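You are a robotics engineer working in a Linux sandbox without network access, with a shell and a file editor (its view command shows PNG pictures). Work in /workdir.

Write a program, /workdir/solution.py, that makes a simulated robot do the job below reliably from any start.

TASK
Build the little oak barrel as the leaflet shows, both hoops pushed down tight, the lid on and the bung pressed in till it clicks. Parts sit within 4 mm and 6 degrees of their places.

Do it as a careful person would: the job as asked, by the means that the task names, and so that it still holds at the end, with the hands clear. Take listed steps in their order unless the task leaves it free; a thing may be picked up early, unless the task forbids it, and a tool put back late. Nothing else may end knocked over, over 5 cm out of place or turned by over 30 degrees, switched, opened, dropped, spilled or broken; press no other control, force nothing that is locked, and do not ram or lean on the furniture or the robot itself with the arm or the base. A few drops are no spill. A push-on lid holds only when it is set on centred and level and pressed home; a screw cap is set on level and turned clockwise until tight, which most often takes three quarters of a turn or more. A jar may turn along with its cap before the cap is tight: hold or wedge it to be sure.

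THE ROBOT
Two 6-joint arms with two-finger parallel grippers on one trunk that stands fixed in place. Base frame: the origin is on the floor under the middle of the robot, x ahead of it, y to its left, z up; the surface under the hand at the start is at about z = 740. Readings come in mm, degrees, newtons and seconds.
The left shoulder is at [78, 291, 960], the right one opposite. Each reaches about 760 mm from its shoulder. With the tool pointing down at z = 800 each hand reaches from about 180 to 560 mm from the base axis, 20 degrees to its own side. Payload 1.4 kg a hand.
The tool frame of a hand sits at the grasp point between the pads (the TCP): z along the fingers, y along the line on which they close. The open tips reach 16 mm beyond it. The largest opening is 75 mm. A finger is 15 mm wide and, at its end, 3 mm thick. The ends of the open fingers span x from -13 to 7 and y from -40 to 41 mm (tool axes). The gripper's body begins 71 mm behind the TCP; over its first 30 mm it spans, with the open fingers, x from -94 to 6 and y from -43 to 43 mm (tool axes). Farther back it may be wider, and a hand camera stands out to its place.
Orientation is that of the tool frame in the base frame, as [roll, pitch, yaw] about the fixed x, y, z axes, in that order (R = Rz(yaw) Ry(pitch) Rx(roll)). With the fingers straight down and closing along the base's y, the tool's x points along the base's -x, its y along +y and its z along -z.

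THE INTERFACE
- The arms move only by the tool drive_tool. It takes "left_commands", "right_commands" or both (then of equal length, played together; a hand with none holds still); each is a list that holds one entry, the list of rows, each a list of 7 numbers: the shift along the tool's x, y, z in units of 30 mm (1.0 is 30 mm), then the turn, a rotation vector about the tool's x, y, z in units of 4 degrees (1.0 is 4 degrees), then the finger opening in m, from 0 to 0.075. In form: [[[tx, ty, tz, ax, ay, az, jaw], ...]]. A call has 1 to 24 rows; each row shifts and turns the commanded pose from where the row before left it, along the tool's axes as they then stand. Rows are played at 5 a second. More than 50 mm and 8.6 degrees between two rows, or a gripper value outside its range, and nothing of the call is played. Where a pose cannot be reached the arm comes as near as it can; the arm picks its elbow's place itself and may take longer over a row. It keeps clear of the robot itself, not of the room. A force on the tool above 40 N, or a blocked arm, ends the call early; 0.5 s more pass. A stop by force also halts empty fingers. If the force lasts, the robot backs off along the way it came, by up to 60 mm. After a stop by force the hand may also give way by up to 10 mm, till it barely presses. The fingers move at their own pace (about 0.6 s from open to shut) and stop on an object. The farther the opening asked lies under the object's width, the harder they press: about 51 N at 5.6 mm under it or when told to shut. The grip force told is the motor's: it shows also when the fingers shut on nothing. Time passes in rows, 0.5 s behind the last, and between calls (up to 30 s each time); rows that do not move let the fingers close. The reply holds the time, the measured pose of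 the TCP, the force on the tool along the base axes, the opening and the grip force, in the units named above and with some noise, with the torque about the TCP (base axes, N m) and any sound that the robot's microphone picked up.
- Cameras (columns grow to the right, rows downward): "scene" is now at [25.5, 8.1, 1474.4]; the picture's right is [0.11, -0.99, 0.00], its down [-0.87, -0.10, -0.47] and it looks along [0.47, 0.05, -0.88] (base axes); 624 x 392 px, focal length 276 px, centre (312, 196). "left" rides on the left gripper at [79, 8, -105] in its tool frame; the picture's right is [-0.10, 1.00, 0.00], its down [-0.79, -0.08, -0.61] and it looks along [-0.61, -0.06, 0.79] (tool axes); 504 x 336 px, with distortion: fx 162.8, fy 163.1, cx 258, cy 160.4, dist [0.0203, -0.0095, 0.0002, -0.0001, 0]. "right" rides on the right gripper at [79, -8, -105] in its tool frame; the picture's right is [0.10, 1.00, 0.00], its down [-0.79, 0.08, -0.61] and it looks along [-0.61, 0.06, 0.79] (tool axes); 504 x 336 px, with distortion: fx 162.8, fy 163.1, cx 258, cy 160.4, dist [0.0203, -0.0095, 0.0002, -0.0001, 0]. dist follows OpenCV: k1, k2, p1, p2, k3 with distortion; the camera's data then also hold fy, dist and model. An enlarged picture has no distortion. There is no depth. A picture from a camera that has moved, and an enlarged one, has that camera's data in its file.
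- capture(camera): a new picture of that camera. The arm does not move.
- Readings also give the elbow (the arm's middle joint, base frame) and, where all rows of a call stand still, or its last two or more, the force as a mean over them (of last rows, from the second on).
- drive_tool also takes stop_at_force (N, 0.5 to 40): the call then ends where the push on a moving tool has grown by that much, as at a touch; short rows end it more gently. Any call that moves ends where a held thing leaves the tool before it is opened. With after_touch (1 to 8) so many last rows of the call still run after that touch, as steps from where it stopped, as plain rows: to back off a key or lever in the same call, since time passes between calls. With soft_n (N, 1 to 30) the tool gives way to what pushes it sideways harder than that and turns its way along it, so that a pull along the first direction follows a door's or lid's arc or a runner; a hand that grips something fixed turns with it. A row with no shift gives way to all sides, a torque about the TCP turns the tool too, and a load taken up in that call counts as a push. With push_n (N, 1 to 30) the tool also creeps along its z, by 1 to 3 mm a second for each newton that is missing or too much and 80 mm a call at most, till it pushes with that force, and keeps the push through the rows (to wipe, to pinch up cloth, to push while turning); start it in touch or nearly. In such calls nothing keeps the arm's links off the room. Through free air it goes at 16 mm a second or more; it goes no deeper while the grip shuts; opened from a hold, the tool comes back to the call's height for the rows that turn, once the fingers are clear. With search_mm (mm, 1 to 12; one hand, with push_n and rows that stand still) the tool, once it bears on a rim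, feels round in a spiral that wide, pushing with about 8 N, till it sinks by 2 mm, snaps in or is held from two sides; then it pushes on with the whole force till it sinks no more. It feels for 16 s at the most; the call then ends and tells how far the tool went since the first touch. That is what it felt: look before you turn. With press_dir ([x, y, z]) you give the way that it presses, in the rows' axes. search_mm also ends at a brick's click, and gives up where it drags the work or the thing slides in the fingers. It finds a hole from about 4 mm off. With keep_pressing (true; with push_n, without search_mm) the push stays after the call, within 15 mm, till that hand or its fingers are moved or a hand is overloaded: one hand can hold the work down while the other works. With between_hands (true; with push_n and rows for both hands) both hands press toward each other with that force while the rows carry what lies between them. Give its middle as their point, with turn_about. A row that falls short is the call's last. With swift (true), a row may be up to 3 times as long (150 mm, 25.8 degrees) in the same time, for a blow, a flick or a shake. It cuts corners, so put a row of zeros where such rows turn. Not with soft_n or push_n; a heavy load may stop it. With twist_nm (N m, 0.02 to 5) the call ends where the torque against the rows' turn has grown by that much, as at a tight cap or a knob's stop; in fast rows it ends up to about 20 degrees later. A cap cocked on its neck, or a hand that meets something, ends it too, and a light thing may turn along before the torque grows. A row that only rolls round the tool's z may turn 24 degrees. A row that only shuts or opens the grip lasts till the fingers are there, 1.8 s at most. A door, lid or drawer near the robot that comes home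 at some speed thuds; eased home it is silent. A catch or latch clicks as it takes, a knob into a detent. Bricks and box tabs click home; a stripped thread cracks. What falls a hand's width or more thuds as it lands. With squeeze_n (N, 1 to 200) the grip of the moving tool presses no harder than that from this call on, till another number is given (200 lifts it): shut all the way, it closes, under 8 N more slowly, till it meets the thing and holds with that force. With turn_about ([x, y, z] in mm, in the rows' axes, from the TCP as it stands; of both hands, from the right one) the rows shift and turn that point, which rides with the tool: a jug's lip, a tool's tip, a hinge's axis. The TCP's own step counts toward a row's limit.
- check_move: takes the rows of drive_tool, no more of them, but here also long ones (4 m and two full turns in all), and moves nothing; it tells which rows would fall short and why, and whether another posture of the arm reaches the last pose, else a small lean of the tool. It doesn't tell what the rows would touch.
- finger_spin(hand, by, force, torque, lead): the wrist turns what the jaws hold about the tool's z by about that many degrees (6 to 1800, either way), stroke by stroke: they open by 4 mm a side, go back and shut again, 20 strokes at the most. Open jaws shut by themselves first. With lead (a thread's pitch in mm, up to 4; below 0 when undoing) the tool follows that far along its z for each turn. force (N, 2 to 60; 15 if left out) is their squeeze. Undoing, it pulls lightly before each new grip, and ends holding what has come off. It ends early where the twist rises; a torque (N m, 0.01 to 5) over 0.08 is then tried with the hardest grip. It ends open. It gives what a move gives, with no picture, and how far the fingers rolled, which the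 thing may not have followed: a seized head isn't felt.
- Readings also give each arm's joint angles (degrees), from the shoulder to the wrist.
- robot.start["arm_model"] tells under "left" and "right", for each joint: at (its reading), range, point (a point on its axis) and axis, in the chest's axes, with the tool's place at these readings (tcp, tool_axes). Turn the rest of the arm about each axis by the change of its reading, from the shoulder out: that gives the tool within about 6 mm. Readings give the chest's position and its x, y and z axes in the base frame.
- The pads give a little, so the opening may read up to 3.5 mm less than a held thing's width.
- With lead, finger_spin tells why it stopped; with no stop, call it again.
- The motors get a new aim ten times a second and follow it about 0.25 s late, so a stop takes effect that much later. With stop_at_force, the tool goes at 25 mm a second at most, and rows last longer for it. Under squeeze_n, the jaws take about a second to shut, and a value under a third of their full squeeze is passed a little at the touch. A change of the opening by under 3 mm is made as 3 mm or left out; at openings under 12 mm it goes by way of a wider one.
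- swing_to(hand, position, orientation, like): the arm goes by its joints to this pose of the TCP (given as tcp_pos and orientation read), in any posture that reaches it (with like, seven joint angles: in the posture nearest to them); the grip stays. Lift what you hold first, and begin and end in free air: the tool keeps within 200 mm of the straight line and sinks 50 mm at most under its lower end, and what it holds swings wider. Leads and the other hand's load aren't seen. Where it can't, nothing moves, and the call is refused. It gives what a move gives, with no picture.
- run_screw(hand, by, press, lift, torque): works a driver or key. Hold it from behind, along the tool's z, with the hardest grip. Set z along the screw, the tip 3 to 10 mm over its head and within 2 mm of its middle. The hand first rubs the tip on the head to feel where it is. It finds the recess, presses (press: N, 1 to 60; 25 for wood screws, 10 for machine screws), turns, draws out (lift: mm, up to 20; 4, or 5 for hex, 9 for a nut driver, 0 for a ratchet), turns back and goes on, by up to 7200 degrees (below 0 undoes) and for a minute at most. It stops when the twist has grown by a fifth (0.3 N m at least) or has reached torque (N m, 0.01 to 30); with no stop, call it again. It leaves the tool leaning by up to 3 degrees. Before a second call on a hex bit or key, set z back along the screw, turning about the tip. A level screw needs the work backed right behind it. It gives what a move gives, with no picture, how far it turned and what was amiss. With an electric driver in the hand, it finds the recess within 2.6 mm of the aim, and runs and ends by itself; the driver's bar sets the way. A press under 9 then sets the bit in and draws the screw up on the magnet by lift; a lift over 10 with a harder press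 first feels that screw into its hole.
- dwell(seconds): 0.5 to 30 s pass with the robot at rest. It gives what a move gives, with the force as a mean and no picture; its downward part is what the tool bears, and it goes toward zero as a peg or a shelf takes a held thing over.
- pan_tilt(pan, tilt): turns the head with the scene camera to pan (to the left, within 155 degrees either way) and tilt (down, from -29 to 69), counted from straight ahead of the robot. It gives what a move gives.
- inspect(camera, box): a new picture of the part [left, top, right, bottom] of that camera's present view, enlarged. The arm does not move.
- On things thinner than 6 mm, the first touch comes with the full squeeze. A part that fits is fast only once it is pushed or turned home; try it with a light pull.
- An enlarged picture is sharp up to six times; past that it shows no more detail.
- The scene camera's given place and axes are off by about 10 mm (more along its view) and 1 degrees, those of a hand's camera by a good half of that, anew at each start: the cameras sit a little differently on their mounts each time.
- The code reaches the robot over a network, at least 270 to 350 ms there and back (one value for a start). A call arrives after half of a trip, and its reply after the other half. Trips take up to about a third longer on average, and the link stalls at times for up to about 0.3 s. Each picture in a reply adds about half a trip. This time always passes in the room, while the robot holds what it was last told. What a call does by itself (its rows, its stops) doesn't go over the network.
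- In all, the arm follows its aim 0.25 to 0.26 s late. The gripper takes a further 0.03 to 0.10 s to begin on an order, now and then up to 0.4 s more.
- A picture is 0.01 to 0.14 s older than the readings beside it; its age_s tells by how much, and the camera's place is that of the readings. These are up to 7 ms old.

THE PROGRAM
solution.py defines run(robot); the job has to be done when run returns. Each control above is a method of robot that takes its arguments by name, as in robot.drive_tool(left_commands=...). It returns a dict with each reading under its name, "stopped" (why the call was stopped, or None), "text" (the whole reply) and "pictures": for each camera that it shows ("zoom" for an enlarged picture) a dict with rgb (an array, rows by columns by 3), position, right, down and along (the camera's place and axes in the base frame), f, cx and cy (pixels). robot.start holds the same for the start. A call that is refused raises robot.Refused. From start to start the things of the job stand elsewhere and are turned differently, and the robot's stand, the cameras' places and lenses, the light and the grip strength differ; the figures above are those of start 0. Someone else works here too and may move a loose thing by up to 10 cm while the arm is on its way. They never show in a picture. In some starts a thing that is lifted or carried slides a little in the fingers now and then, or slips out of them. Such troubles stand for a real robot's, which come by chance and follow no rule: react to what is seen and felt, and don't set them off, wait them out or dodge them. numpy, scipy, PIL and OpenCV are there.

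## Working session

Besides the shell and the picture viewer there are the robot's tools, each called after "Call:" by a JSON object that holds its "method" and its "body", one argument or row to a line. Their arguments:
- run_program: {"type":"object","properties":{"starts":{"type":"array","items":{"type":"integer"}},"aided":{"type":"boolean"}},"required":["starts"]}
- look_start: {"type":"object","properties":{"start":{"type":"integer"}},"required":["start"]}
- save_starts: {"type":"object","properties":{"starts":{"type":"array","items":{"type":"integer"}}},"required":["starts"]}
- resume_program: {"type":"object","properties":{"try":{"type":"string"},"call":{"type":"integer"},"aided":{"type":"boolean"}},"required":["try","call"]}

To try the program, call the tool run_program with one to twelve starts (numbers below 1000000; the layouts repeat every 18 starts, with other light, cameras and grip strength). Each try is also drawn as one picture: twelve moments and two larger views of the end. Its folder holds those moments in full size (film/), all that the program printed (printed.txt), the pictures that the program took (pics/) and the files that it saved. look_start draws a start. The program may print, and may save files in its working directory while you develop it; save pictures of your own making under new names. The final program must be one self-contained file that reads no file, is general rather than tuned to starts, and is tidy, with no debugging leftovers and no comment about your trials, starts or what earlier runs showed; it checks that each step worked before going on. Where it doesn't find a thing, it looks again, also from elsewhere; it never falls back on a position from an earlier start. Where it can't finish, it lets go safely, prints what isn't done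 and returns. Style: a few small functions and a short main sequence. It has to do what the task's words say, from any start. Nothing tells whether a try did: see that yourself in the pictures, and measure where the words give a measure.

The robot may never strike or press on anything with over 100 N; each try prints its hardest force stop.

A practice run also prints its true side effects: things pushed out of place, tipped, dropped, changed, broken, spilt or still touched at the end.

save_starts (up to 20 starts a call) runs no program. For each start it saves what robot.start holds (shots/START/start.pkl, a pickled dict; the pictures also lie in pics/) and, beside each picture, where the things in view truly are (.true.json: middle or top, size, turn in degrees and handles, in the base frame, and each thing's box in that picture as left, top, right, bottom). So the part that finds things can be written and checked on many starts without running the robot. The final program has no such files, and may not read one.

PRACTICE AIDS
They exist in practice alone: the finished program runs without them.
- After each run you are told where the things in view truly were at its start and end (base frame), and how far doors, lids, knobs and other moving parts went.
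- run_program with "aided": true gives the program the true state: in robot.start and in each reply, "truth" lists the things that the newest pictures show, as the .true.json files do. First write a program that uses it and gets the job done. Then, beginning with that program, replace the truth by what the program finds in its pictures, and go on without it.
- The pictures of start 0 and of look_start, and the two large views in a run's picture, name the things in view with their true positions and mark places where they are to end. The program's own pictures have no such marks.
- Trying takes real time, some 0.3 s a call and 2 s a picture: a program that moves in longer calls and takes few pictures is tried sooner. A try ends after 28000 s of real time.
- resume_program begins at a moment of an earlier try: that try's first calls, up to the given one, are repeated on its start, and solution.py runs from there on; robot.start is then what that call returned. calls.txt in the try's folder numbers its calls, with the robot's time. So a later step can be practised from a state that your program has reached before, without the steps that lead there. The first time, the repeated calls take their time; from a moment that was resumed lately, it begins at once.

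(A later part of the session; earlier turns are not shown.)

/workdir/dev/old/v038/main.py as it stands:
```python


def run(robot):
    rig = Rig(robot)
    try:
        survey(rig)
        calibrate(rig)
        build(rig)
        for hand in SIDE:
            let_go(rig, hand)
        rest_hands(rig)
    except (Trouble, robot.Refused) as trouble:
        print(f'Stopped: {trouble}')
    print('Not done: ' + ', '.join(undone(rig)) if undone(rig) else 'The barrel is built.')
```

```bash
cd /workdir/dev; cat main.py job.py
```

```text
def withdraw(rig):
    """Leaves both hands empty and clear of the work."""
    try:
        for hand in SIDE:
            let_go(rig, hand)
        rest_hands(rig)
    except Exception as trouble:
        print(f'The hands stay where they are: {trouble}')


def run(robot):
    rig = Rig(robot)
    try:
        survey(rig)
        calibrate(rig)
        build(rig)
    except Exception as trouble:
        print(f'Stopped: {trouble}')
    withdraw(rig)
    print('Not done: ' + ', '.join(undone(rig)) if undone(rig) else 'The barrel is built.')


# ---- The steps of the job

RIM = {'large hoop': (59.4, 17), 'small hoop': (54, 16.2)}


def holding(world, name, T):
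    """The hand's pose that brings the part it holds to T."""
    return T @ inv(world.local[name])


def by_end(world, name):
    """Whether a stave is held by its end."""
    return abs(world.local[name][2, 2]) > .8


def missing(world):
    return [n for n in PARTS if n not in world.parent]


def tilt(T):
    return np.degrees(np.arccos(min(T[2, 2], 1)))


def in_place(world, name):
    """Whether a part sits in the barrel as it should."""
    base, z = PLACES.get(name, ('foot', 0))
    if world.parent.get(name) != base:
        return False
    T = inv(seat(slot(world, name)) if name in STAVES else shift(z=z)) @ world.local[name]
    return np.linalg.norm(T[:3, 3]) < (4.5 if name in STAVES else 3.5) and tilt(T) < 4.5


def rest_hands(rig):
    rig.swing(**{h: route(rig.world, h, rest(h), rig.jaw[h]) for h in SIDE})


def survey(rig):
    """Checks the parts with the head camera, and looks for those that are missing, if need be also with the hands' cameras."""
    w = rig.world
    rig.swing(**{h: route(w, h, rest(h) if w.on(h) else down(150, 560 * s, 990, 70 * s, 10), rig.jaw[h]) for h, s in SIDE.items()})
    rig.note(rig.robot.pan_tilt(pan=0, tilt=62))
    rig.picture('scene')
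    views = [rig.picture('scene', [(x, y + d, 750) for x in (160, 720) for d in (-200, 200)], 0) for y in (-430, 430, 0)]
    if w.on('foot') and follow_barrel(w, views[-1]) < .3:
        for name in w.on('lid') + w.on('foot'):
            w.parent.pop(name)
        rig.pressed.clear()
    loose = w.on(None) + w.on('foot') * ('large hoop' not in w.on('foot'))
    nearest = {n: nearest_view(w, views, 'scene', w.pose(n)[:3, 3]) for n in loose}
    for view in views:
        for name, share in w.see(view, 'scene', [n for n in loose if nearest[n] is view]).items():
            if share is not None and share < (.2 if w.parent[name] else .5) and not w.on(name):
                w.parent.pop(name)
    for name in missing(w):
        find(w, views, 'scene', name)
    rest_hands(rig)
    for hand, spot in ((h, s) for s in ((440, 190, 950, -50), (300, 260, 1000, 20)) for h in SIDE):
        if missing(w) and not w.on(hand):
            rig.go(hand, mirrored(down(*spot), SIDE[hand]))
            view = rig.picture(hand + ' camera')
            rig.study(view, hand + ' camera')
            for name in missing(w):
                find(w, [view], hand + ' camera', name)
            rig.go(hand, rest(hand))


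def calibrate(rig):
    """Lets each hand's camera see its fingers and the parts from a few sides."""
    for jaw, spot in ((75, (330, 330, 920, 0, 0)), (14, (380, 170, 880, -30, 15)), (75, (300, 400, 870, 35, -10))):
        rig.jaw = {h: jaw for h in SIDE}
        rig.swing(**{h: mirrored(down(*spot), s) for h, s in SIDE.items()})
        for h in SIDE:
            rig.look(h + ' camera')
    rest_hands(rig)


def regard(rig, name, *others):
    """Looks at a part in the hand, which may have slid between the fingers. Returns the shares found of all outlines."""
    w, camera = rig.world, rig.world.parent[name] + ' camera'
    L = inv(w.local[name])
    view = rig.picture(camera, np.concatenate([w.points(n) for n in (name, *others)]))
    for spread in ([2, .1, 2, .3, 2, .3], [8, .3, 8, 1.5, 8, 1.5]):
        w.loosen(name, spread, L[:3, :3], L[:3, 3])
        if (w.fit(view, camera, [name])[2][name] or 0) > .72:
            break
    shares = rig.study(view, camera)
    if shares[name] is not None and shares[name] < .4:
        raise Trouble(f'the {kind_of(name)} has slipped')
    return shares


def regard_over_barrel(rig, name):
    w = rig.world
    if name == 'bung':
        shares = {'lid': rig.look(w.parent[name] + ' camera', 'lid', name)}
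    else:
        shares = regard(rig, name, 'foot')
    if max(shares.get(n) or 0 for n in ['foot', *w.on('foot')]) < .4:
        raise Trouble('the barrel is not where it was')


def close_on(rig, hand, name, gap):
    if abs(rig.grip(hand, 0) - gap) > min(3, .7 * gap):
        raise Trouble(f'no proper grip on the {kind_of(name)}')
    rig.gripped[hand] = gap
    rig.world.attach(name, hand)
    rig.world.lifted.add(name)


def next_grip(rig, name, hands, goals):
    """A hand and a grip for a part on the table. Grips that have been tried in vain come last."""
    w = rig.world
    for _ in range(30):
        choice = choose_grip(w, name, hands, goals)
        free, hand, grip = choice if choice[0] > 6 else choose_grip(w, name, awkward=True)
        if free < -6:
            break
        w.tried.append((hand, w.pose(name) @ grip))
        rig.jaw[hand] = opening(kind_of(name), grip)
        if rig.reaches(hand, w.pose(name) @ grip):
            return hand, grip
    w.tried.clear()
    raise Trouble(f'the {kind_of(name)} is out of reach')


def take(rig, name, hands, goals=()):
    """Grips a part that lies on the table, and lifts it, leaning away from the barrel."""
    hand, grip = next_grip(rig, name, hands, goals)
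    w, kind, camera = rig.world, kind_of(name), hand + ' camera'
    rig.go(hand, shift(z=70) @ w.pose(name) @ grip)
    rig.check(camera, name)
    rig.slide(hand, shift(z=26) @ w.pose(name) @ grip)
    rig.check(camera, name)
    rig.lower(hand, shift(z=1) @ w.pose(name) @ grip, 15, mm=5)
    close_on(rig, hand, name, width(kind, grip))
    w.tried.clear()
    w.loosen(name, [1.5, 1.5, 1.5, 3, 3, 3], pivot=grip[:3, 3])
    near = distance(part_balls(w, [name]), part_balls(w, w.on('foot'))) < 25
    rig.slide(hand, shift(*near * 20 * unit((w.pose(name) - SITE)[:2, 3]), 70) @ w.pose(hand))
    regard(rig, name)


def put_down(rig, name, goal):
    w, hand, kind = rig.world, rig.world.parent[name], kind_of(name)
    rig.go(hand, holding(w, name, shift(z=50) @ goal))
    regard(rig, name)
    rig.slide(hand, holding(w, name, shift(z=10) @ goal))
    rig.lower(hand, holding(w, name, goal), 10)
    rig.grip(hand, opening(kind, inv(w.local[name])))
    w.put(name, goal, table_spread(kind, 4))
    rig.slide(hand, shift(z=70) @ w.pose(hand))
    rig.check(hand + ' camera', name)
    rig.go(hand, rest(hand))


def put_aside(rig, name):
    w = rig.world
    if w.parent[name] is None:
        y = w.pose(name)[1, 3]
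        middle = np.median([w.pose(n)[1, 3] for n in STAVES if n in w.parent]) if name in STAVES and abs(y) < 70 else 0
        take(rig, name, ['left' if y > middle else 'right'])
    for spot in free_spots(w, name):
        if rig.reaches(w.parent[name], holding(w, name, spot)):
            return put_down(rig, name, spot)
    raise Trouble(f'no room to put the {kind_of(name)} aside')


def fetch(rig, name, hands=SIDE, goals=()):
    """Gets a part into a hand, so that it can be brought to one of the goals. One that lies badly is moved or turned over first."""
    w = rig.world
    if name not in w.parent:
        raise Trouble(f'the {kind_of(name)} is missing')
    for _ in range(3):
        if w.parent[name] is None:
            take(rig, name, hands, goals)
        if name not in STAVES and reversed_grip(inv(w.local[name])):
            hand_over(rig, name, grips(kind_of(name)))
        hand, grip = w.parent[name], inv(w.local[name])
        if abs(grip[2, 3]) < 20 or by_end(w, name) if name in STAVES else max(room(hand, G @ grip, 30, NOTHING) for G in goals) > 3:
            return
        put_aside(rig, name)
        hands = SIDE
    raise Trouble(f'no good grip on the {kind_of(name)}')


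def in_the_way(world):
    """The parts that would be in the barrel's way, or out of reach behind it."""
    held = [n for n in PARTS[1:] if world.parent.get(n) in SIDE]
    return held or [n for n in world.on(None) if n != 'foot' and min(
        distance(part_balls(world, [n]), BARREL), choose_grip(world, n, extra=BARREL)[0]) < 12]


def set_foot(rig):
    """Sets the foot where both hands reach all round it, with a corner toward the robot."""
    w, goal = rig.world, SITE @ turn('z', 22.5)
    for name in in_the_way(w):
        put_aside(rig, name)
    if 'foot' in w.on(None):
        w.turn_over('foot', turn('z', -45 * np.floor(heading(w.pose('foot')[:3, 0]) / 45)))
    fetch(rig, 'foot', goals=[goal])
    put_down(rig, 'foot', goal)


def hand_over(rig, name, wanted):
    """Passes a part to the other hand, which takes it with one of the wanted grips."""
    w, kind, giver, held = rig.world, kind_of(name), rig.world.parent[name], inv(rig.world.local[name])
    taker, (place, grip) = OTHER[giver], meeting(w, name, wanted)
    rig.jaw[taker] = opening(kind, grip)
    rig.go(giver, holding(w, name, place))
    regard(rig, name)
    rig.go(taker, w.pose(name) @ backed(grip, 75))
    rig.look(taker + ' camera', name)
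    rig.slide(taker, w.pose(name) @ backed(grip, 38))
    rig.check(taker + ' camera', name)
    rig.slide(taker, w.pose(name) @ grip, mm=8)
    close_on(rig, taker, name, width(kind, grip))
    w.loosen(name, [1, 1, 1, 1.2, 1.5, 1.5], pivot=apply(grip, (0, 0, 9)))
    rig.grip(giver, opening(kind, held) + 4)
    rig.slide(giver, w.pose(giver) @ shift(z=-50), mm=20)
    rig.look(giver + ' camera', name)
    rig.look(taker + ' camera', name)
    rig.go(giver, rest(giver))


def insert(rig, name, azimuth):
    w, hand = rig.world, rig.world.parent[name]
    camera = hand + ' camera'
    at = lambda out, up, a=azimuth: holding(w, name, w.pose('foot') @ seat(a, out, up))
    rig.go(hand, at(40, 45), [at(70, 60, azimuth + d) for d in (-30, 30, -60, 60)])
    regard_over_barrel(rig, name)
    rig.slide(hand, at(14, 30), mm=10)
    rig.look(camera, 'foot', name)
    rig.slide(hand, at(3.5, 28), mm=5)
    rig.look(camera, 'foot', name)
    rig.slide(hand, at(3.3, 25), at(3, 14), at(1.5, 6), mm=3, stop_at_force=10)
    rig.lower(hand, at(.5, -.5), 8, mm=2)
    rig.grip(hand, 28)
    w.attach(name, 'foot')
    w.loosen('foot', [.5, .5, 0, 0, 0, .3])
    for n in w.on('foot'):
        w.loosen(n, [.5, .5, .3, .7, 1, .7], pivot=HEEL)
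    rig.slide(hand, shift(*45 * (w.pose(name) @ turn('y', -13))[:3, 2]) @ w.pose(hand), mm=10)
    if (rig.look(camera, name, 'foot') or 0) < .4 or not in_place(w, name):
        raise Trouble('the stave does not stand in the groove')
    rig.go(hand, rest(hand))


def stand_stave(rig):
    """Picks a stave up, passes it to the other hand, which takes it by its end, and stands it in the groove."""
    w = rig.world
    loose = lambda hand: [n for n in w.on(None) if n in STAVES and w.pose(n)[1, 3] * SIDE[hand] > 0]
    hand = max(SIDE, key=lambda h: len(loose(h)))
    names = [n for n in STAVES if w.parent.get(n) in SIDE] or sorted(loose(hand), key=lambda n: abs(w.pose(n)[1, 3]))
    if not names:
        raise Trouble('a stave is missing')
    name = next((n for n in names if w.parent[n] or choose_grip(w, n, awkward=True)[0] > 6), names[0])
    fetch(rig, name, [hand])
    giver = OTHER[w.parent[name]] if by_end(w, name) else w.parent[name]
    azimuth = next_slot(w, giver, len(loose(giver)) + 1)
    if not by_end(w, name):
        over = w.pose('foot') @ seat(azimuth, 40, 45)
        grip = max((mirrored(face_grip(way), SIDE[giver]) for way in (1, -1)), key=lambda g: margin(OTHER[giver], over @ g))
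        if w.local[name][0, 2] > 0:
            w.turn_over(name, turn('x', 180))
        hand_over(rig, name, [grip])
    insert(rig, name, azimuth)


def bring(rig, name, z, step):
    """Holds a part a little over its place, z above its base and turned by a multiple of step. Returns the hand, and its pose by height."""
    w, base = rig.world, PLACES[name][0]
    place = lambda yaw, up=0: w.pose(base) @ shift(z=z + up) @ turn('z', yaw)
    fetch(rig, name, goals=[place(yaw) for yaw in range(0, 360, 45)])
    hand = w.parent[name]
    if name == 'bung':
        rig.go(hand, down(330, 150 * SIDE[hand], 970))
        regard(rig, name)
        w.turn_over(name, turn('z', heading(inv(w.local[name])[:3, 1]) - 90))
    yaw = max(range(0, 360, step), key=lambda a: room(hand, holding(w, name, place(a)), 30, NOTHING))
    at = lambda up: holding(w, name, place(yaw, up))
    rig.go(hand, at(42))
    regard_over_barrel(rig, name)
    rig.look('scene', base, name)
    rig.slide(hand, at(17), mm=8)
    rig.look(hand + ' camera', name, base)
    return hand, at


def leave(rig, hand, name, spread):
    """Lifts the hand off a part in the barrel, and measures how that sits."""
    w = rig.world
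    w.loosen(name, spread)
    rig.slide(hand, shift(z=45) @ w.pose(hand))
    rig.look(hand + ' camera', name)
    rig.go(hand, rest(hand))
    rig.look('scene', name, 'foot')


def place_hoop(rig, name):
    w = rig.world
    hand, at = bring(rig, name, TOP - (5 if name == 'large hoop' else 2.5), 15)
    rig.slide(hand, at(9), mm=3)
    rig.lower(hand, at(1), 8)
    rig.grip(hand, 12)
    w.put(name, w.pose('foot') @ shift(z=PLACES[name][1] + 1), [0] * 6, 'foot')
    for n in STAVES:
        w.put(n, w.pose('foot') @ seat(slot(w, n), lean=0), [.3, .3, .2, .2, .2, .2], 'foot')
    leave(rig, hand, name, [1, 1, 5, 3, 3, 0])


def press_rim(rig, name, yaw):
    """Presses a hoop toward its level seat with a fingertip of each hand, on opposite sides. Returns whether both bore on it."""
    w, (r, h) = rig.world, RIM[name]
    rig.jaw = {hand: 30 for hand in SIDE}

    def tip(hand, out, up, seated=False):
        T = w.pose('foot') @ shift(z=PLACES[name][1]) if seated else w.pose(name)
        rim = apply(T @ turn('z', yaw - heading(T[:3, 0])), (0, SIDE[hand] * r, h))
        return shift(*rim) @ turn('z', yaw) @ mirrored(shift(0, out, up) @ turn('x', -8) @ turn('y', 180) @ shift(-1, 17.5, -16), SIDE[hand])

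    def both(*steps, mm, **options):
        return rig.play({hand: rig.path(hand, [tip(hand, *s) for s in steps], True, mm) for hand in SIDE}, **options)

    def look():
        for hand in SIDE:
            rig.look(hand + ' camera', name)

    rig.swing(**{hand: route(w, hand, tip(hand, 12, 36), 30) for hand in SIDE})
    both((1.5, 9), mm=10)
    look()
    both((0, 6), mm=2)
    both((-.3, 2), (-.6, -1), (-2.5, -10, True), mm=1.5, stop_at_force=26, settle=3)
    bore = all((w.pose(hand) - tip(hand, 0, -7, True))[2, 3] > 0 > (w.pose(hand) - tip(hand, 0, 1))[2, 3] for hand in SIDE)
    both((2, 6), (12, 36), mm=12)
    w.loosen('foot', [2, 2, 0, 0, 0, 1.5])
    w.loosen(name, [.3, .3, 2, 2, 2, 0])
    look()
    return bore


def press_hoop(rig, name):
    w, good = rig.world, 0
    for k in range(5):
        level = tilt(w.local[name]) < 2.5
        if good >= 2 and level:
            break
        good += press_rim(rig, name, 35 * (-1) ** k if level else np.clip(heading(w.pose(name)[:3, 2]) % 180 - 90, -35, 35))
    rest_hands(rig)
    rig.look('scene', name, 'foot')
    if not good or not in_place(w, name):
        raise Trouble(f'the {name} is not tight')


def place_lid(rig, name):
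    hand, at = bring(rig, name, PLACES[name][1], 45)
    rig.slide(hand, at(11), mm=3)
    rig.lower(hand, at(0), 10, mm=2)
    rig.grip(hand, 24)
    rig.world.attach(name, 'foot')
    leave(rig, hand, name, [1, 1, 1.5, 1, 1, 1])


def push(rig, hand, goal):
    """Pushes down past a goal with some 25 N, and eases off. Returns whether a snap was heard."""
    snap = 'snap' in str(rig.slide(hand, shift(z=-15) @ goal, mm=1.5, stop_at_force=28, settle=3).get('heard'))
    if not rig.reply['stopped']:
        rig.slide(hand, shift(z=(rig.world.pose(hand) - goal)[2, 3] + 14) @ rig.world.pose(hand), mm=5)
    return snap


def press_top(rig, name, height, jaw):
    """Presses on the top of a part with both fingertips of one hand. Returns whether a snap was heard."""
    w = rig.world
    top = lambda grip, up: w.pose(name) @ shift(z=height + up) @ grip
    options = [(h, pinch(way, pitch)) for pitch in (0, 12, 24) for h in SIDE for way in (1, -1)]
    hand, grip = max(options, key=lambda o: min(15, *(room(o[0], top(o[1], up), jaw, NOTHING) for up in (0, 45))))
    rig.jaw[hand] = jaw
    rig.go(hand, top(grip, 35))
    rig.look(hand + ' camera', 'lid')
    rig.slide(hand, top(grip, 8), mm=10)
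    snap = push(rig, hand, top(grip, 0))
    w.loosen('lid', [.7, .7, .5, .3, .3, .5])
    leave(rig, hand, name, [.5, .5, 2, 1.5, 1.5, 0])
    return snap


def press_lid(rig, name):
    press_top(rig, name, 29.6, 62)
    if not in_place(rig.world, name):
        raise Trouble('the lid is not home')


def place_bung(rig, name):
    w = rig.world
    hand, at = bring(rig, name, PLACES[name][1], 180)
    rig.slide(hand, at(13), mm=2)
    rig.look(hand + ' camera', name, 'lid')
    rig.lower(hand, at(5.5), 10, mm=1.5)
    snap = push(rig, hand, at(0))
    rig.grip(hand, 42)
    w.put(name, w.pose('lid') @ shift(z=PLACES[name][1]), [0] * 6, 'lid')
    if snap:
        rig.pressed.add(name)
    w.loosen('lid', [1, 1, .5, .3, .3, .5])
    leave(rig, hand, name, [.3, .3, 2, 1, 1, 0])


def press_bung(rig, name):
    if not press_top(rig, name, 30, 8):
        raise Trouble('the bung has not clicked')


FITTING = {'large hoop': (place_hoop, press_hoop), 'small hoop': (place_hoop, press_hoop), 'lid': (place_lid, press_lid), 'bung': (place_bung, press_bung)}


def undone(rig):
    """What is still to do, in the leaflet's order."""
    w = rig.world
    on_site = w.parent.get('foot', 0) is None and (w.on('foot') or np.linalg.norm(to_vec(inv(SITE) @ w.pose('foot'))[:3]) < 20 and 'foot' in w.lifted)
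    return ['foot'] * (not on_site) + ['staves'] * bool(free_slots(w)) + [n for n in FITTING if n not in rig.pressed]


def do_step(rig, step):
    w = rig.world
    if step == 'foot':
        set_foot(rig)
    elif step == 'staves':
        stand_stave(rig)
    elif w.parent.get(step) != PLACES[step][0]:
        FITTING[step][0](rig, step)
    else:
        FITTING[step][1](rig, step)
        rig.pressed.add(step)


def let_go(rig, hand):
    """Lowers what a hand holds to the table, and leaves it there."""
    for name in rig.world.on(hand):
        rig.go(hand, rest(hand))
        rig.slide(hand, shift(z=TABLE - rig.world.points(name)[:, 2].min()) @ rest(hand), mm=5, stop_at_force=8)
        rig.grip(hand, 75)
        rig.world.parent.pop(name)
        rig.slide(hand, rest(hand))


def recover(rig):
    """Draws the hands back, and takes stock."""
    w = rig.world
    for hand in SIDE:
        if w.on(hand) and rig.grip(hand, 0) < .4 * rig.gripped[hand]:
            w.parent.pop(w.on(hand)[0])
        if not w.on(hand) and rig.jaw[hand] < 1:
            rig.grip(hand, min(w.gap[hand] + 16, 75))
    for hand in sorted(SIDE, key=lambda h: len(w.on(h))):
        back = shift(z=60) @ w.pose(hand) if w.on(hand) else w.pose(hand) @ shift(z=-50)
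        if margin(hand, back) > 0:
            rig.slide(hand, back)
    rest_hands(rig)
    for hand, name in [(h, n) for h in SIDE for n in w.on(h)]:
        try:
            regard(rig, name)
        except Trouble:
            let_go(rig, hand)
    survey(rig)


def build(rig):
    """Works through the steps, taking stock after each one that goes wrong, and at the end."""
    failures, shaken = 0, False
    while failures < 6:
        try:
            if shaken or not undone(rig):
                recover(rig)
            if not undone(rig):
                break
            do_step(rig, undone(rig)[0])
            failures, shaken = max(failures - 1, 0), False
        except Exception as trouble:
            print(f'Trying again: {trouble}')
            failures, shaken = failures + 1, True
```

```bash
cd /workdir/dev; cat plan.py rig.py
```

```text
# ---- Planning grips and ways

MIRROR = np.diag([1., -1, 1, 1])
OTHER = {'left': 'right', 'right': 'left'}
SITE = shift(330, 0, TABLE)
NOTHING = np.zeros((0, 4))
MEETINGS = [shift(330, 140, 950) @ turn('z', 105) @ turn('y', -40) @ turn('x', -10),
            shift(283, 115, 927) @ turn('z', 72) @ turn('y', -53) @ turn('x', -12)]


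def mirrored(T, side):
    return T if side > 0 else MIRROR @ T @ MIRROR


def beads(a, b, r, n):
    return np.c_[np.linspace(a, b, n), np.full(n, r)]


def carried(T, balls):
    return np.c_[apply(T, balls[:, :3]), balls[:, 3]]


HAND = np.concatenate([*(beads((x, -35, -86), (x, 35, -86), 22, 3) for x in (-76, -44, -12)), beads((-44, 0, -110), (-44, 0, -166), 38, 3),
                       beads((0, 0, -150), (60, 0, -140), 22, 3), beads((90, -12, -120), (90, 12, -120), 32, 2)])
SHOULDERS = np.r_[beads((60, 300, 860), (60, 300, 980), 60, 4), beads((60, -300, 860), (60, -300, 980), 60, 4)]
BARREL = np.concatenate([carried(SITE @ turn('z', a), beads((44, 0, 22), (44, 0, 146), 24, 6)) for a in range(0, 360, 30)])


def arm_balls(hand, q, jaw):
    """Balls (x, y, z, radius) that cover the fingers, and balls that cover the rest of the arm."""
    shoulder, elbow, wrist, palm, tool = links(hand, q)
    finger = np.r_[beads((1, jaw / 2 + 1, 11), (0, jaw / 2 + 8, -60), 6, 6), beads((-12, jaw / 2 + 1, -8), (-55, jaw / 2 + 14, -55), 10, 5)]
    return carried(tool, np.r_[finger, finger * (1, -1, 1, 1)]), np.r_[
        carried(tool, HAND), beads(wrist[:3, 3], palm[:3, 3], 45, 3), beads(apply(elbow, (-60, 0, 0)), wrist[:3, 3], 45, 7),
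        beads(shoulder[:3, 3], elbow[:3, 3], 50, 6)]


def part_balls(world, names):
    return np.pad(np.concatenate([np.zeros((0, 3)), *map(world.points, names)]), ((0, 0), (0, 1)), constant_values=2)


def all_but(world, names):
    """Balls over the leaflet and all parts but those named."""
    return np.r_[part_balls(world, [n for n in world.parent if n not in names]), world.leaflet]


def distance(A, B):
    return (cdist(A[:, :3], B[:, :3]) - A[:, 3:] - B[:, 3]).min(initial=999)


def from_robot(tool, load=NOTHING):
    """How far a hand and its load are from the robot's platform and shoulders."""
    balls = carried(tool, np.r_[HAND, load])
    platform = np.hypot(np.maximum(balls[:, 0] - 146, 0), np.maximum(balls[:, 2] - 843, 0)) - balls[:, 3]
    return min(platform.min(), distance(balls, SHOULDERS))


def room(hand, T, jaw, obstacles):
    """How far a hand at T is from the obstacles and the table in mm, or from its joints' ends in degrees. Its fingers need less."""
    free = margin(hand, T)
    if free < 0:
        return free - 99
    q = ik(hand, T)
    fingers, arm = arm_balls(hand, q, jaw)
    tips = np.interp(distance(fingers, obstacles), [-5, 3, 100], [-5, 17, 114])
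    return min(free, from_robot(T), tips, distance(arm, obstacles), (arm[:, 2] - arm[:, 3]).min() - TABLE)


def pinch(way, pitch):
    """A hand above the origin, which its fingertips just reach; they close along x, and the hand leans by pitch along y."""
    depth = 7 * np.cos(np.radians(pitch)) + max(np.sin(np.radians(pitch)) * np.array([7.4, -3.5]))
    return shift(z=depth) @ turn('x', 180) @ turn('z', 90 * way) @ turn('y', -pitch) @ shift(1, 0, -9)


def grips(kind, awkward=False):
    """The hand's poses in a part's frame by which it can be taken, the best first. Awkward ones serve only to move it or turn it over."""
    def around(T, step, end=360):
        return [turn('z', a) @ T for a in range(0, end, step)]

    def across(z, roll=0):
        return [shift(x, 0, z) @ turn('z', roll) @ turn('y', a) @ turn('z', 90) for x, a in ((-7, 90), (9.5, -90))]

    rim = {'foot': (55.9, 11, 13.5), 'large hoop': (62, 7, -9.3), 'small hoop': (57.4, 7, -14)}
    pitches, others = (15, 0, 28, 40), (0, 15, -15, 30, -30, 40, -42)
    if kind == 'stave':
        spots, pitches = across(0) + [shift(4.7, -4 * s) @ turn('x', -90 * s) for s in (1, -1)], (0, -8, -15)
        more = spots + [T for roll in (0, 10, -10) for z in (28, -28, 50, -50, 68, -68) for T in across(z, roll)]
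    elif kind == 'lid':
        spots, more = [shift(x, 0, 18) for x in (-32.2, 32.2)], []
    elif kind == 'bung':
        spots, others = around(shift(z=17), 18, 180), (0, 15, 30, 90, 75, 60)
        more = around(shift(z=9) @ turn('x', 180), 18, 180) + [shift(7, 0, 15) @ turn('y', -90)]
    else:
        r, z, lean = rim[kind]
        spots = around(shift(r, 0, z) @ turn('y', lean), 45 if kind == 'foot' else 20)
        more = [T @ shift(z=3) @ turn('x', 180) for T in spots]
    choices = [(T, pitch) for pitch in pitches for T in spots] + [(T, pitch) for pitch in others for T in more] * awkward
    return [T @ pinch(way, pitch) for T, pitch in choices for way in (1, -1)]


def width(kind, grip):
    """What the fingers' gap reads in a grip."""
    if kind == 'stave':
        return .74 * stave_radius(.87 * apply(grip, (0, 0, 9))[2]) if abs(grip[1, 1]) > .7 else 14
    return {'foot': 2.6, 'lid': 11.2, 'bung': 21.7 if reversed_grip(grip) and abs(grip[2, 1]) < .7 else 29.2}.get(kind, 2)


def opening(kind, grip):
    return min(width(kind, grip) + (12.4 if kind == 'foot' else 24), 66.4)


def reversed_grip(grip):
    """Whether a round part is held from below or from the side."""
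    return grip[2, 2] > -.6


def from_above(kind, T, awkward=False):
    """The grips that are open to a part lying at T."""
    return [g for g in grips(kind, awkward) if (T @ g)[2, 2] < -.65 and abs((T @ g)[2, 1]) < (.5 if kind == 'stave' else .3)]


def choose_grip(world, name, hands=SIDE, goals=(), extra=NOTHING, awkward=False):
    """The room, hand and grip with which a part is best taken, so that it can be brought to one of the goals."""
    kind, T = kind_of(name), world.pose(name)
    obstacles = np.r_[all_but(world, [name]), extra]
    usable = from_above(kind, T, awkward)
    failed = lambda h, G: sum(hand == h and np.linalg.norm(to_vec(inv(F) @ G)) < 12 for hand, F in world.tried)
    options = [(min(room(h, T @ g, opening(kind, g), obstacles), 22) - rank - 12 * failed(h, T @ g), h, g)
               for h in hands for g, rank in zip(usable, np.linspace(0, 4, len(usable)))]
    best = (-99, None, None)
    for free, hand, grip in sorted(options, key=lambda o: -o[0]):
        if free <= best[0]:
            break
        free = min(free, max((room(hand, G @ grip, 30, NOTHING) for G in goals), default=free),
                   *(room(hand, shift(z=z) @ T @ grip, opening(kind, grip), obstacles) for z in (35, 70)))
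        if free > best[0]:
            best = (free, hand, grip)
    return best


def free_spots(world, name):
    """Places for a part in the hand where it is out of the way and can be taken again; first those nearby and well inside the mat's edge."""
    kind, T, hand, grip = kind_of(name), world.pose(name), world.parent[name], inv(world.local[name])
    lie = min(lies(kind), key=lambda L: np.linalg.norm(L[2, :3] - T[2, :3]))
    obstacles = np.r_[all_but(world, [name]), BARREL]
    own, edge = carried(inv(T), part_balls(world, [name])), GRID * cv2.distanceTransform(world.mat, cv2.DIST_L2, 3)
    again = from_above(kind, lie)[:2] if kind == 'stave' else [grip]
    level = shift(z=TABLE) @ turn('z', to_vec(T @ inv(lie))[5]) @ lie
    spots = [shift(x, y * SIDE[hand]) @ turn('z', a) @ level for x in range(240, 620, 20) for y in range(140, 580, 20) for a in range(-90, 91, 30)]
    spots.sort(key=lambda G: np.linalg.norm(to_vec(inv(T) @ G)) + 4 * max(0, 170 - on_map(edge, G[None, :3, 3])))
    for gap in (22, 10):
        for G in spots:
            balls = carried(G, own)
            if (on_map(edge, balls) > 18 + gap and distance(balls, obstacles) > gap
                    and min(room(hand, shift(z=z) @ G @ grip, opening(kind, grip), obstacles) for z in (0, 70)) > 14
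                    and max(room(hand, G @ g, opening(kind, g), obstacles) for g in again) > 18):
                yield G


def face_grip(way):
    """The right hand on the top end of a stave, a finger on each face."""
    return shift(-5.7, 0, 70) @ turn('y', -13) @ turn('x', 180) @ turn('z', 90 * way) @ turn('y', -20) @ shift(5.5)


def backed(grip, back):
    """A hand drawn back from a grip, along its fingers' middle."""
    return grip @ turn('y', 20) @ shift(z=-back) @ turn('y', -20)


def meeting(world, name, wanted):
    """A pose for a part in one hand, and one of the wanted grips, at which the other hand can take it."""
    kind, giver, held = kind_of(name), world.parent[name], inv(world.local[name])
    taker, own = OTHER[giver], np.pad(POINTS[kind][::3], ((0, 0), (0, 1)), constant_values=10)
    ground = np.r_[BARREL, world.leaflet, all_but(world, [name])[::5]]
    middle = (330, 160 * SIDE[giver], 940)

    def rated(S, grip):
        free = min(margin(giver, S @ held), *(margin(taker, S @ backed(grip, back)) for back in (0, 75)))
        if free < 0:
            return free - 99, S, grip
        others = np.concatenate([*arm_balls(giver, ik(giver, S @ held), opening(kind, held)), ground])
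        free = min(room(giver, S @ held, 70, ground), distance(carried(S, own), ground),
                   *(room(taker, S @ backed(grip, back), opening(kind, grip), others) for back in (0, 75)))
        return min(free, 24) - .03 * np.linalg.norm(S[:3, 3] - middle) - 4 * (S @ grip @ cam_in_tool(taker))[2, 2], S, grip

    merit, random = lambda option: option[0], np.random.default_rng(0)
    best = max((rated(mirrored(S, SIDE[giver]), wanted[0]) for S in MEETINGS), key=merit)
    if best[0] > 10:
        return best[1:]
    hands = [fk(giver, random.uniform(Q_LOW, Q_HIGH)) for _ in range(4000)]
    poses = [S for S in (T @ inv(held) for T in hands) if np.linalg.norm(S[:3, 3] - middle) < 250]
    starts = [rated(pose(S[:3, :3], middle), wanted[i]) for S in poses for i in random.integers(len(wanted), size=8)]
    for found in sorted(starts, key=merit)[-10:]:
        for size in np.linspace(1, .1, 250):
            S = found[1] @ from_vec(size * random.normal(size=6) * [25, 25, 25, 14, 14, 14])
            found = max(found, rated(S, found[2]), rated(found[1], wanted[random.integers(len(wanted))]), key=merit)
        best = max(best, found, key=merit)
    if best[0] < 0:
        raise Trouble(f'no way to pass the {kind} to the other hand')
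    return best[1:]


def next_slot(world, giver, count):
    """The slot for the next of the count staves on the giver's side, so that the wall grows in one piece from the far side to the near."""
    free = sorted(free_slots(world), key=lambda a: -SIDE[giver] * heading((world.pose('foot') @ turn('z', a))[:3, 0]))
    beside = [a for a in free if not {(a + 45) % 360, (a - 45) % 360} <= set(free)]
    return min(beside or free, key=lambda a: abs(free.index(a) + 1 - count))


def raised(T, z):
    return shift(z=max(0, z - T[2, 3])) @ T


def rest(hand):
    return down(310, 340 * SIDE[hand], 960)


def route(world, hand, goal, jaw, vias=()):
    """Poses that take a hand, and what it holds, to a goal by its joints without touching anything."""
    start, held, other = world.pose(hand), world.on(hand), OTHER[hand]
    load = carried(inv(start), part_balls(world, held))
    there = ik(other, world.pose(other))
    obstacles = np.concatenate([all_but(world, held), *arm_balls(other, world.q[other] if there is None else there, world.gap[other])])

    def clear(q):
        balls = np.concatenate([*arm_balls(hand, q, jaw), carried(fk(hand, q), load)])
        return min(distance(balls, obstacles), (balls[:, 2] - balls[:, 3]).min() - TABLE, from_robot(fk(hand, q), load))

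    first, last, best = ik(hand, start), ik(hand, goal), (-999, None)
    if last is None:
        raise Trouble(f'the {hand} hand cannot reach {goal[:3, 3].round()}')
    first = world.q[hand] if first is None else first
    enough, random = min(25, clear(first) - 3, clear(last) - 3), np.random.default_rng(0)
    plain = [[], *([via] for via in vias)]
    for z in (900, 980):
        plain += [[raised(goal, z)], [raised(start, z)], [raised(start, z), raised(goal, z)], [rest(hand)], [raised(start, z), rest(hand), raised(goal, z)]]
    odd = ([fk(hand, first + (last - first) * t + random.normal(0, 16, 6)) for t in stops] for stops in [(.5,), (.3,), (.7,), (.2, .8)] * 100)
    for ways, wanted in ((plain, enough), (odd, min(enough, 10))):
        for way in ways:
            if best[0] >= wanted:
                break
            if all(margin(hand, T) > 6 for T in way):
                Q = [first, *(ik(hand, T) for T in way), last]
                least = min(clear(q) for a, b in zip(Q, Q[1:]) for q in np.linspace(a, b, int(np.abs(b - a).max() / 5) + 2))
                best = max(best, (least, way), key=lambda b: b[0])
    if best[0] < min(enough, 3):
        raise Trouble(f'no clear way for the {hand} hand')
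    return [*best[1], goal]


# ---- Moving and looking

class Trouble(Exception):
    """A step that didn't work."""


class Rig:
    """The robot, moved and read in true coordinates."""

    def __init__(self, robot):
        self.robot, self.world, self.jaw = robot, World(), {h: 75. for h in SIDE}
        self.gripped, self.pressed = {}, set()
        self.lens = {c: dict(p, size=np.array(p['rgb'].shape[1::-1]), cast=colour_cast(p['rgb'])) for c, p in robot.start['pictures'].items()}
        self.note(robot.start)

    def note(self, reply):
        self.reply = reply
        self.read = {h: pose(Rot.from_euler('xyz', reply[h + '_orientation'], degrees=True).as_matrix(), reply[h + '_tcp_pos']) for h in SIDE}
        for h in SIDE:
            q = ik(h, self.read[h])
            told = np.delete(reply[h + '_joint angles'], 2)
            self.world.moved(h, q if q is not None and np.abs(q - told).max() < 1 else told, reply[h + '_finger_gap'])
        return reply

    def rows(self, hand, path, count=0):
        """The rows that take a hand through read poses, filled up to count with rows that stand still."""
        path = [self.read[hand], *path]
        path += path[-1:] * (count + 1 - len(path))
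        return [[*map(float, to_vec(inv(a) @ b) / [30, 30, 30, 4, 4, 4]), self.jaw[hand] / 1000] for a, b in zip(path, path[1:])]

    def reaches(self, hand, goal):
        """Whether a hand can come down on a goal without meeting the robot itself."""
        try:
            way = route(self.world, hand, shift(z=70) @ goal, self.jaw[hand]) + [shift(z=z) @ goal for z in (52, 35, 17, 0)]
            rows = self.rows(hand, self.path(hand, way, mm=200, deg=45))
            return 'would meet' not in self.robot.check_move(**{hand + '_commands': [rows]})['text']
        except (Trouble, self.robot.Refused):
            return False

    def play(self, paths, settle=1, **options):
        """Takes the hands through lists of read poses, one for each row."""
        n = max(map(len, paths.values())) + settle
        rows = {h: self.rows(h, path, n) for h, path in paths.items()}
        for i in range(0, n, 24):
            reply = self.note(self.robot.drive_tool(**{h + '_commands': [r[i:i + 24]] for h, r in rows.items()}, **options))
            if reply['stopped']:
                if 'stop_at_force' in options and 'left the tool' not in reply['stopped']:
                    break
                raise Trouble(reply['stopped'])
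        return reply

    def path(self, hand, goals, straight=False, mm=40., deg=7.5):
        """Read poses that lead through true poses, by the joints or in straight lines."""
        A, out = self.read[hand], []
        for goal in goals:
            B = self.world.reading_for(hand, goal)
            qa, qb = ik(hand, A), ik(hand, B)
            if qb is None:
                raise Trouble(f'the {hand} hand cannot reach {goal[:3, 3].round()}')
            at = (lambda t: between(A, B, t)) if straight or qa is None else (lambda t: fk(hand, qa + (qb - qa) * t))
            fine = [at(t) for t in np.linspace(0, 1, 9)]
            steps = np.array([to_vec(inv(a) @ b) for a, b in zip(fine, fine[1:])])
            n = int(8 * max(np.linalg.norm(steps[:, :3], axis=1).max() / mm, np.linalg.norm(steps[:, 3:], axis=1).max() / deg)) + 1
            out += [at((i + 1) / n) for i in range(n)]
            A = B
        return out

    def swing(self, **goals):
        return self.play({h: self.path(h, g if isinstance(g, list) else [g]) for h, g in goals.items()})

    def go(self, hand, goal, vias=()):
        return self.swing(**{hand: route(self.world, hand, goal, self.jaw[hand], vias)})

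    def slide(self, hand, *goals, mm=15., deg=4., **options):
        return self.play({hand: self.path(hand, goals, True, mm, deg)}, **options)

    def lower(self, hand, goal, force, mm=3):
        """Lowers a hand gently to a goal, and makes sure that nothing stopped it short."""
        for _ in range(2):
            self.slide(hand, shift(z=-1) @ goal, mm=mm, stop_at_force=force)
            if self.world.pose(hand)[2, 3] < goal[2, 3] + 3:
                return
        raise Trouble(f'something is in the way of the {hand} hand')

    def grip(self, hand, jaw):
        """Opens or shuts the fingers, a second time if a jolt stopped them. Returns their gap."""
        self.jaw[hand] = jaw
        try:
            self.play({hand: []}, settle=3)
        except Trouble:
            self.play({hand: []}, settle=3)
        return self.world.gap[hand]

    def picture(self, camera, points=None, border=10):
        """An enlarged picture of the part of a camera's view that holds the points."""
        lens = self.lens[camera.split()[0]]
        low, high = np.zeros(2), lens['size']
        if points is not None:
            c = apply(inv(self.world.pose(camera)), points)
            uv = lens['f'] * c[:, :2] / np.maximum(c[:, 2:], 1) + (lens['cx'], lens['cy'])
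            low, high = np.clip(uv.min(0) - border, 0, lens['size']), np.clip(uv.max(0) + border, 0, lens['size'])
        half = lens['size'] / 2 * np.clip(((high - low) / lens['size']).max(), 1 / 6, .98)
        middle = np.clip((low + high) / 2, half, lens['size'] - half)
        pic = self.robot.inspect(camera=camera.split()[0], box=[*map(float, middle - half), *map(float, middle + half)])['pictures']['zoom']
        if camera == 'scene':
            self.world.head = pose(np.c_[pic['right'], pic['down'], pic['along']], pic['position'])
        return View(pic, lens['cast'])

    def look(self, camera, *names, border=10):
        """Looks at some parts (or with none, at the whole view) and updates all that is in the picture. Returns the share found of the first, if it shows."""
        view = self.picture(camera, np.concatenate([self.world.points(n) for n in names]) if names else None, border)
        shares = self.study(view, camera)
        return shares[names[0]] if names else None

    def study(self, view, camera):
        empty = [h for h in SIDE if not self.world.on(h)]
        return self.world.see(view, camera, [*self.world.parent, *empty])

    def check(self, camera, name):
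        """Makes sure that a part is where it is thought to be; a loose one that isn't is looked for at once."""
        share, loose = self.look(camera, name), self.world.parent[name] is None
        if loose if share is None else share < .5:
            if loose:
                self.world.parent.pop(name)
                find(self.world, [self.picture(camera)], camera, name)
            raise Trouble(f'the {kind_of(name)} is not where it was')
```

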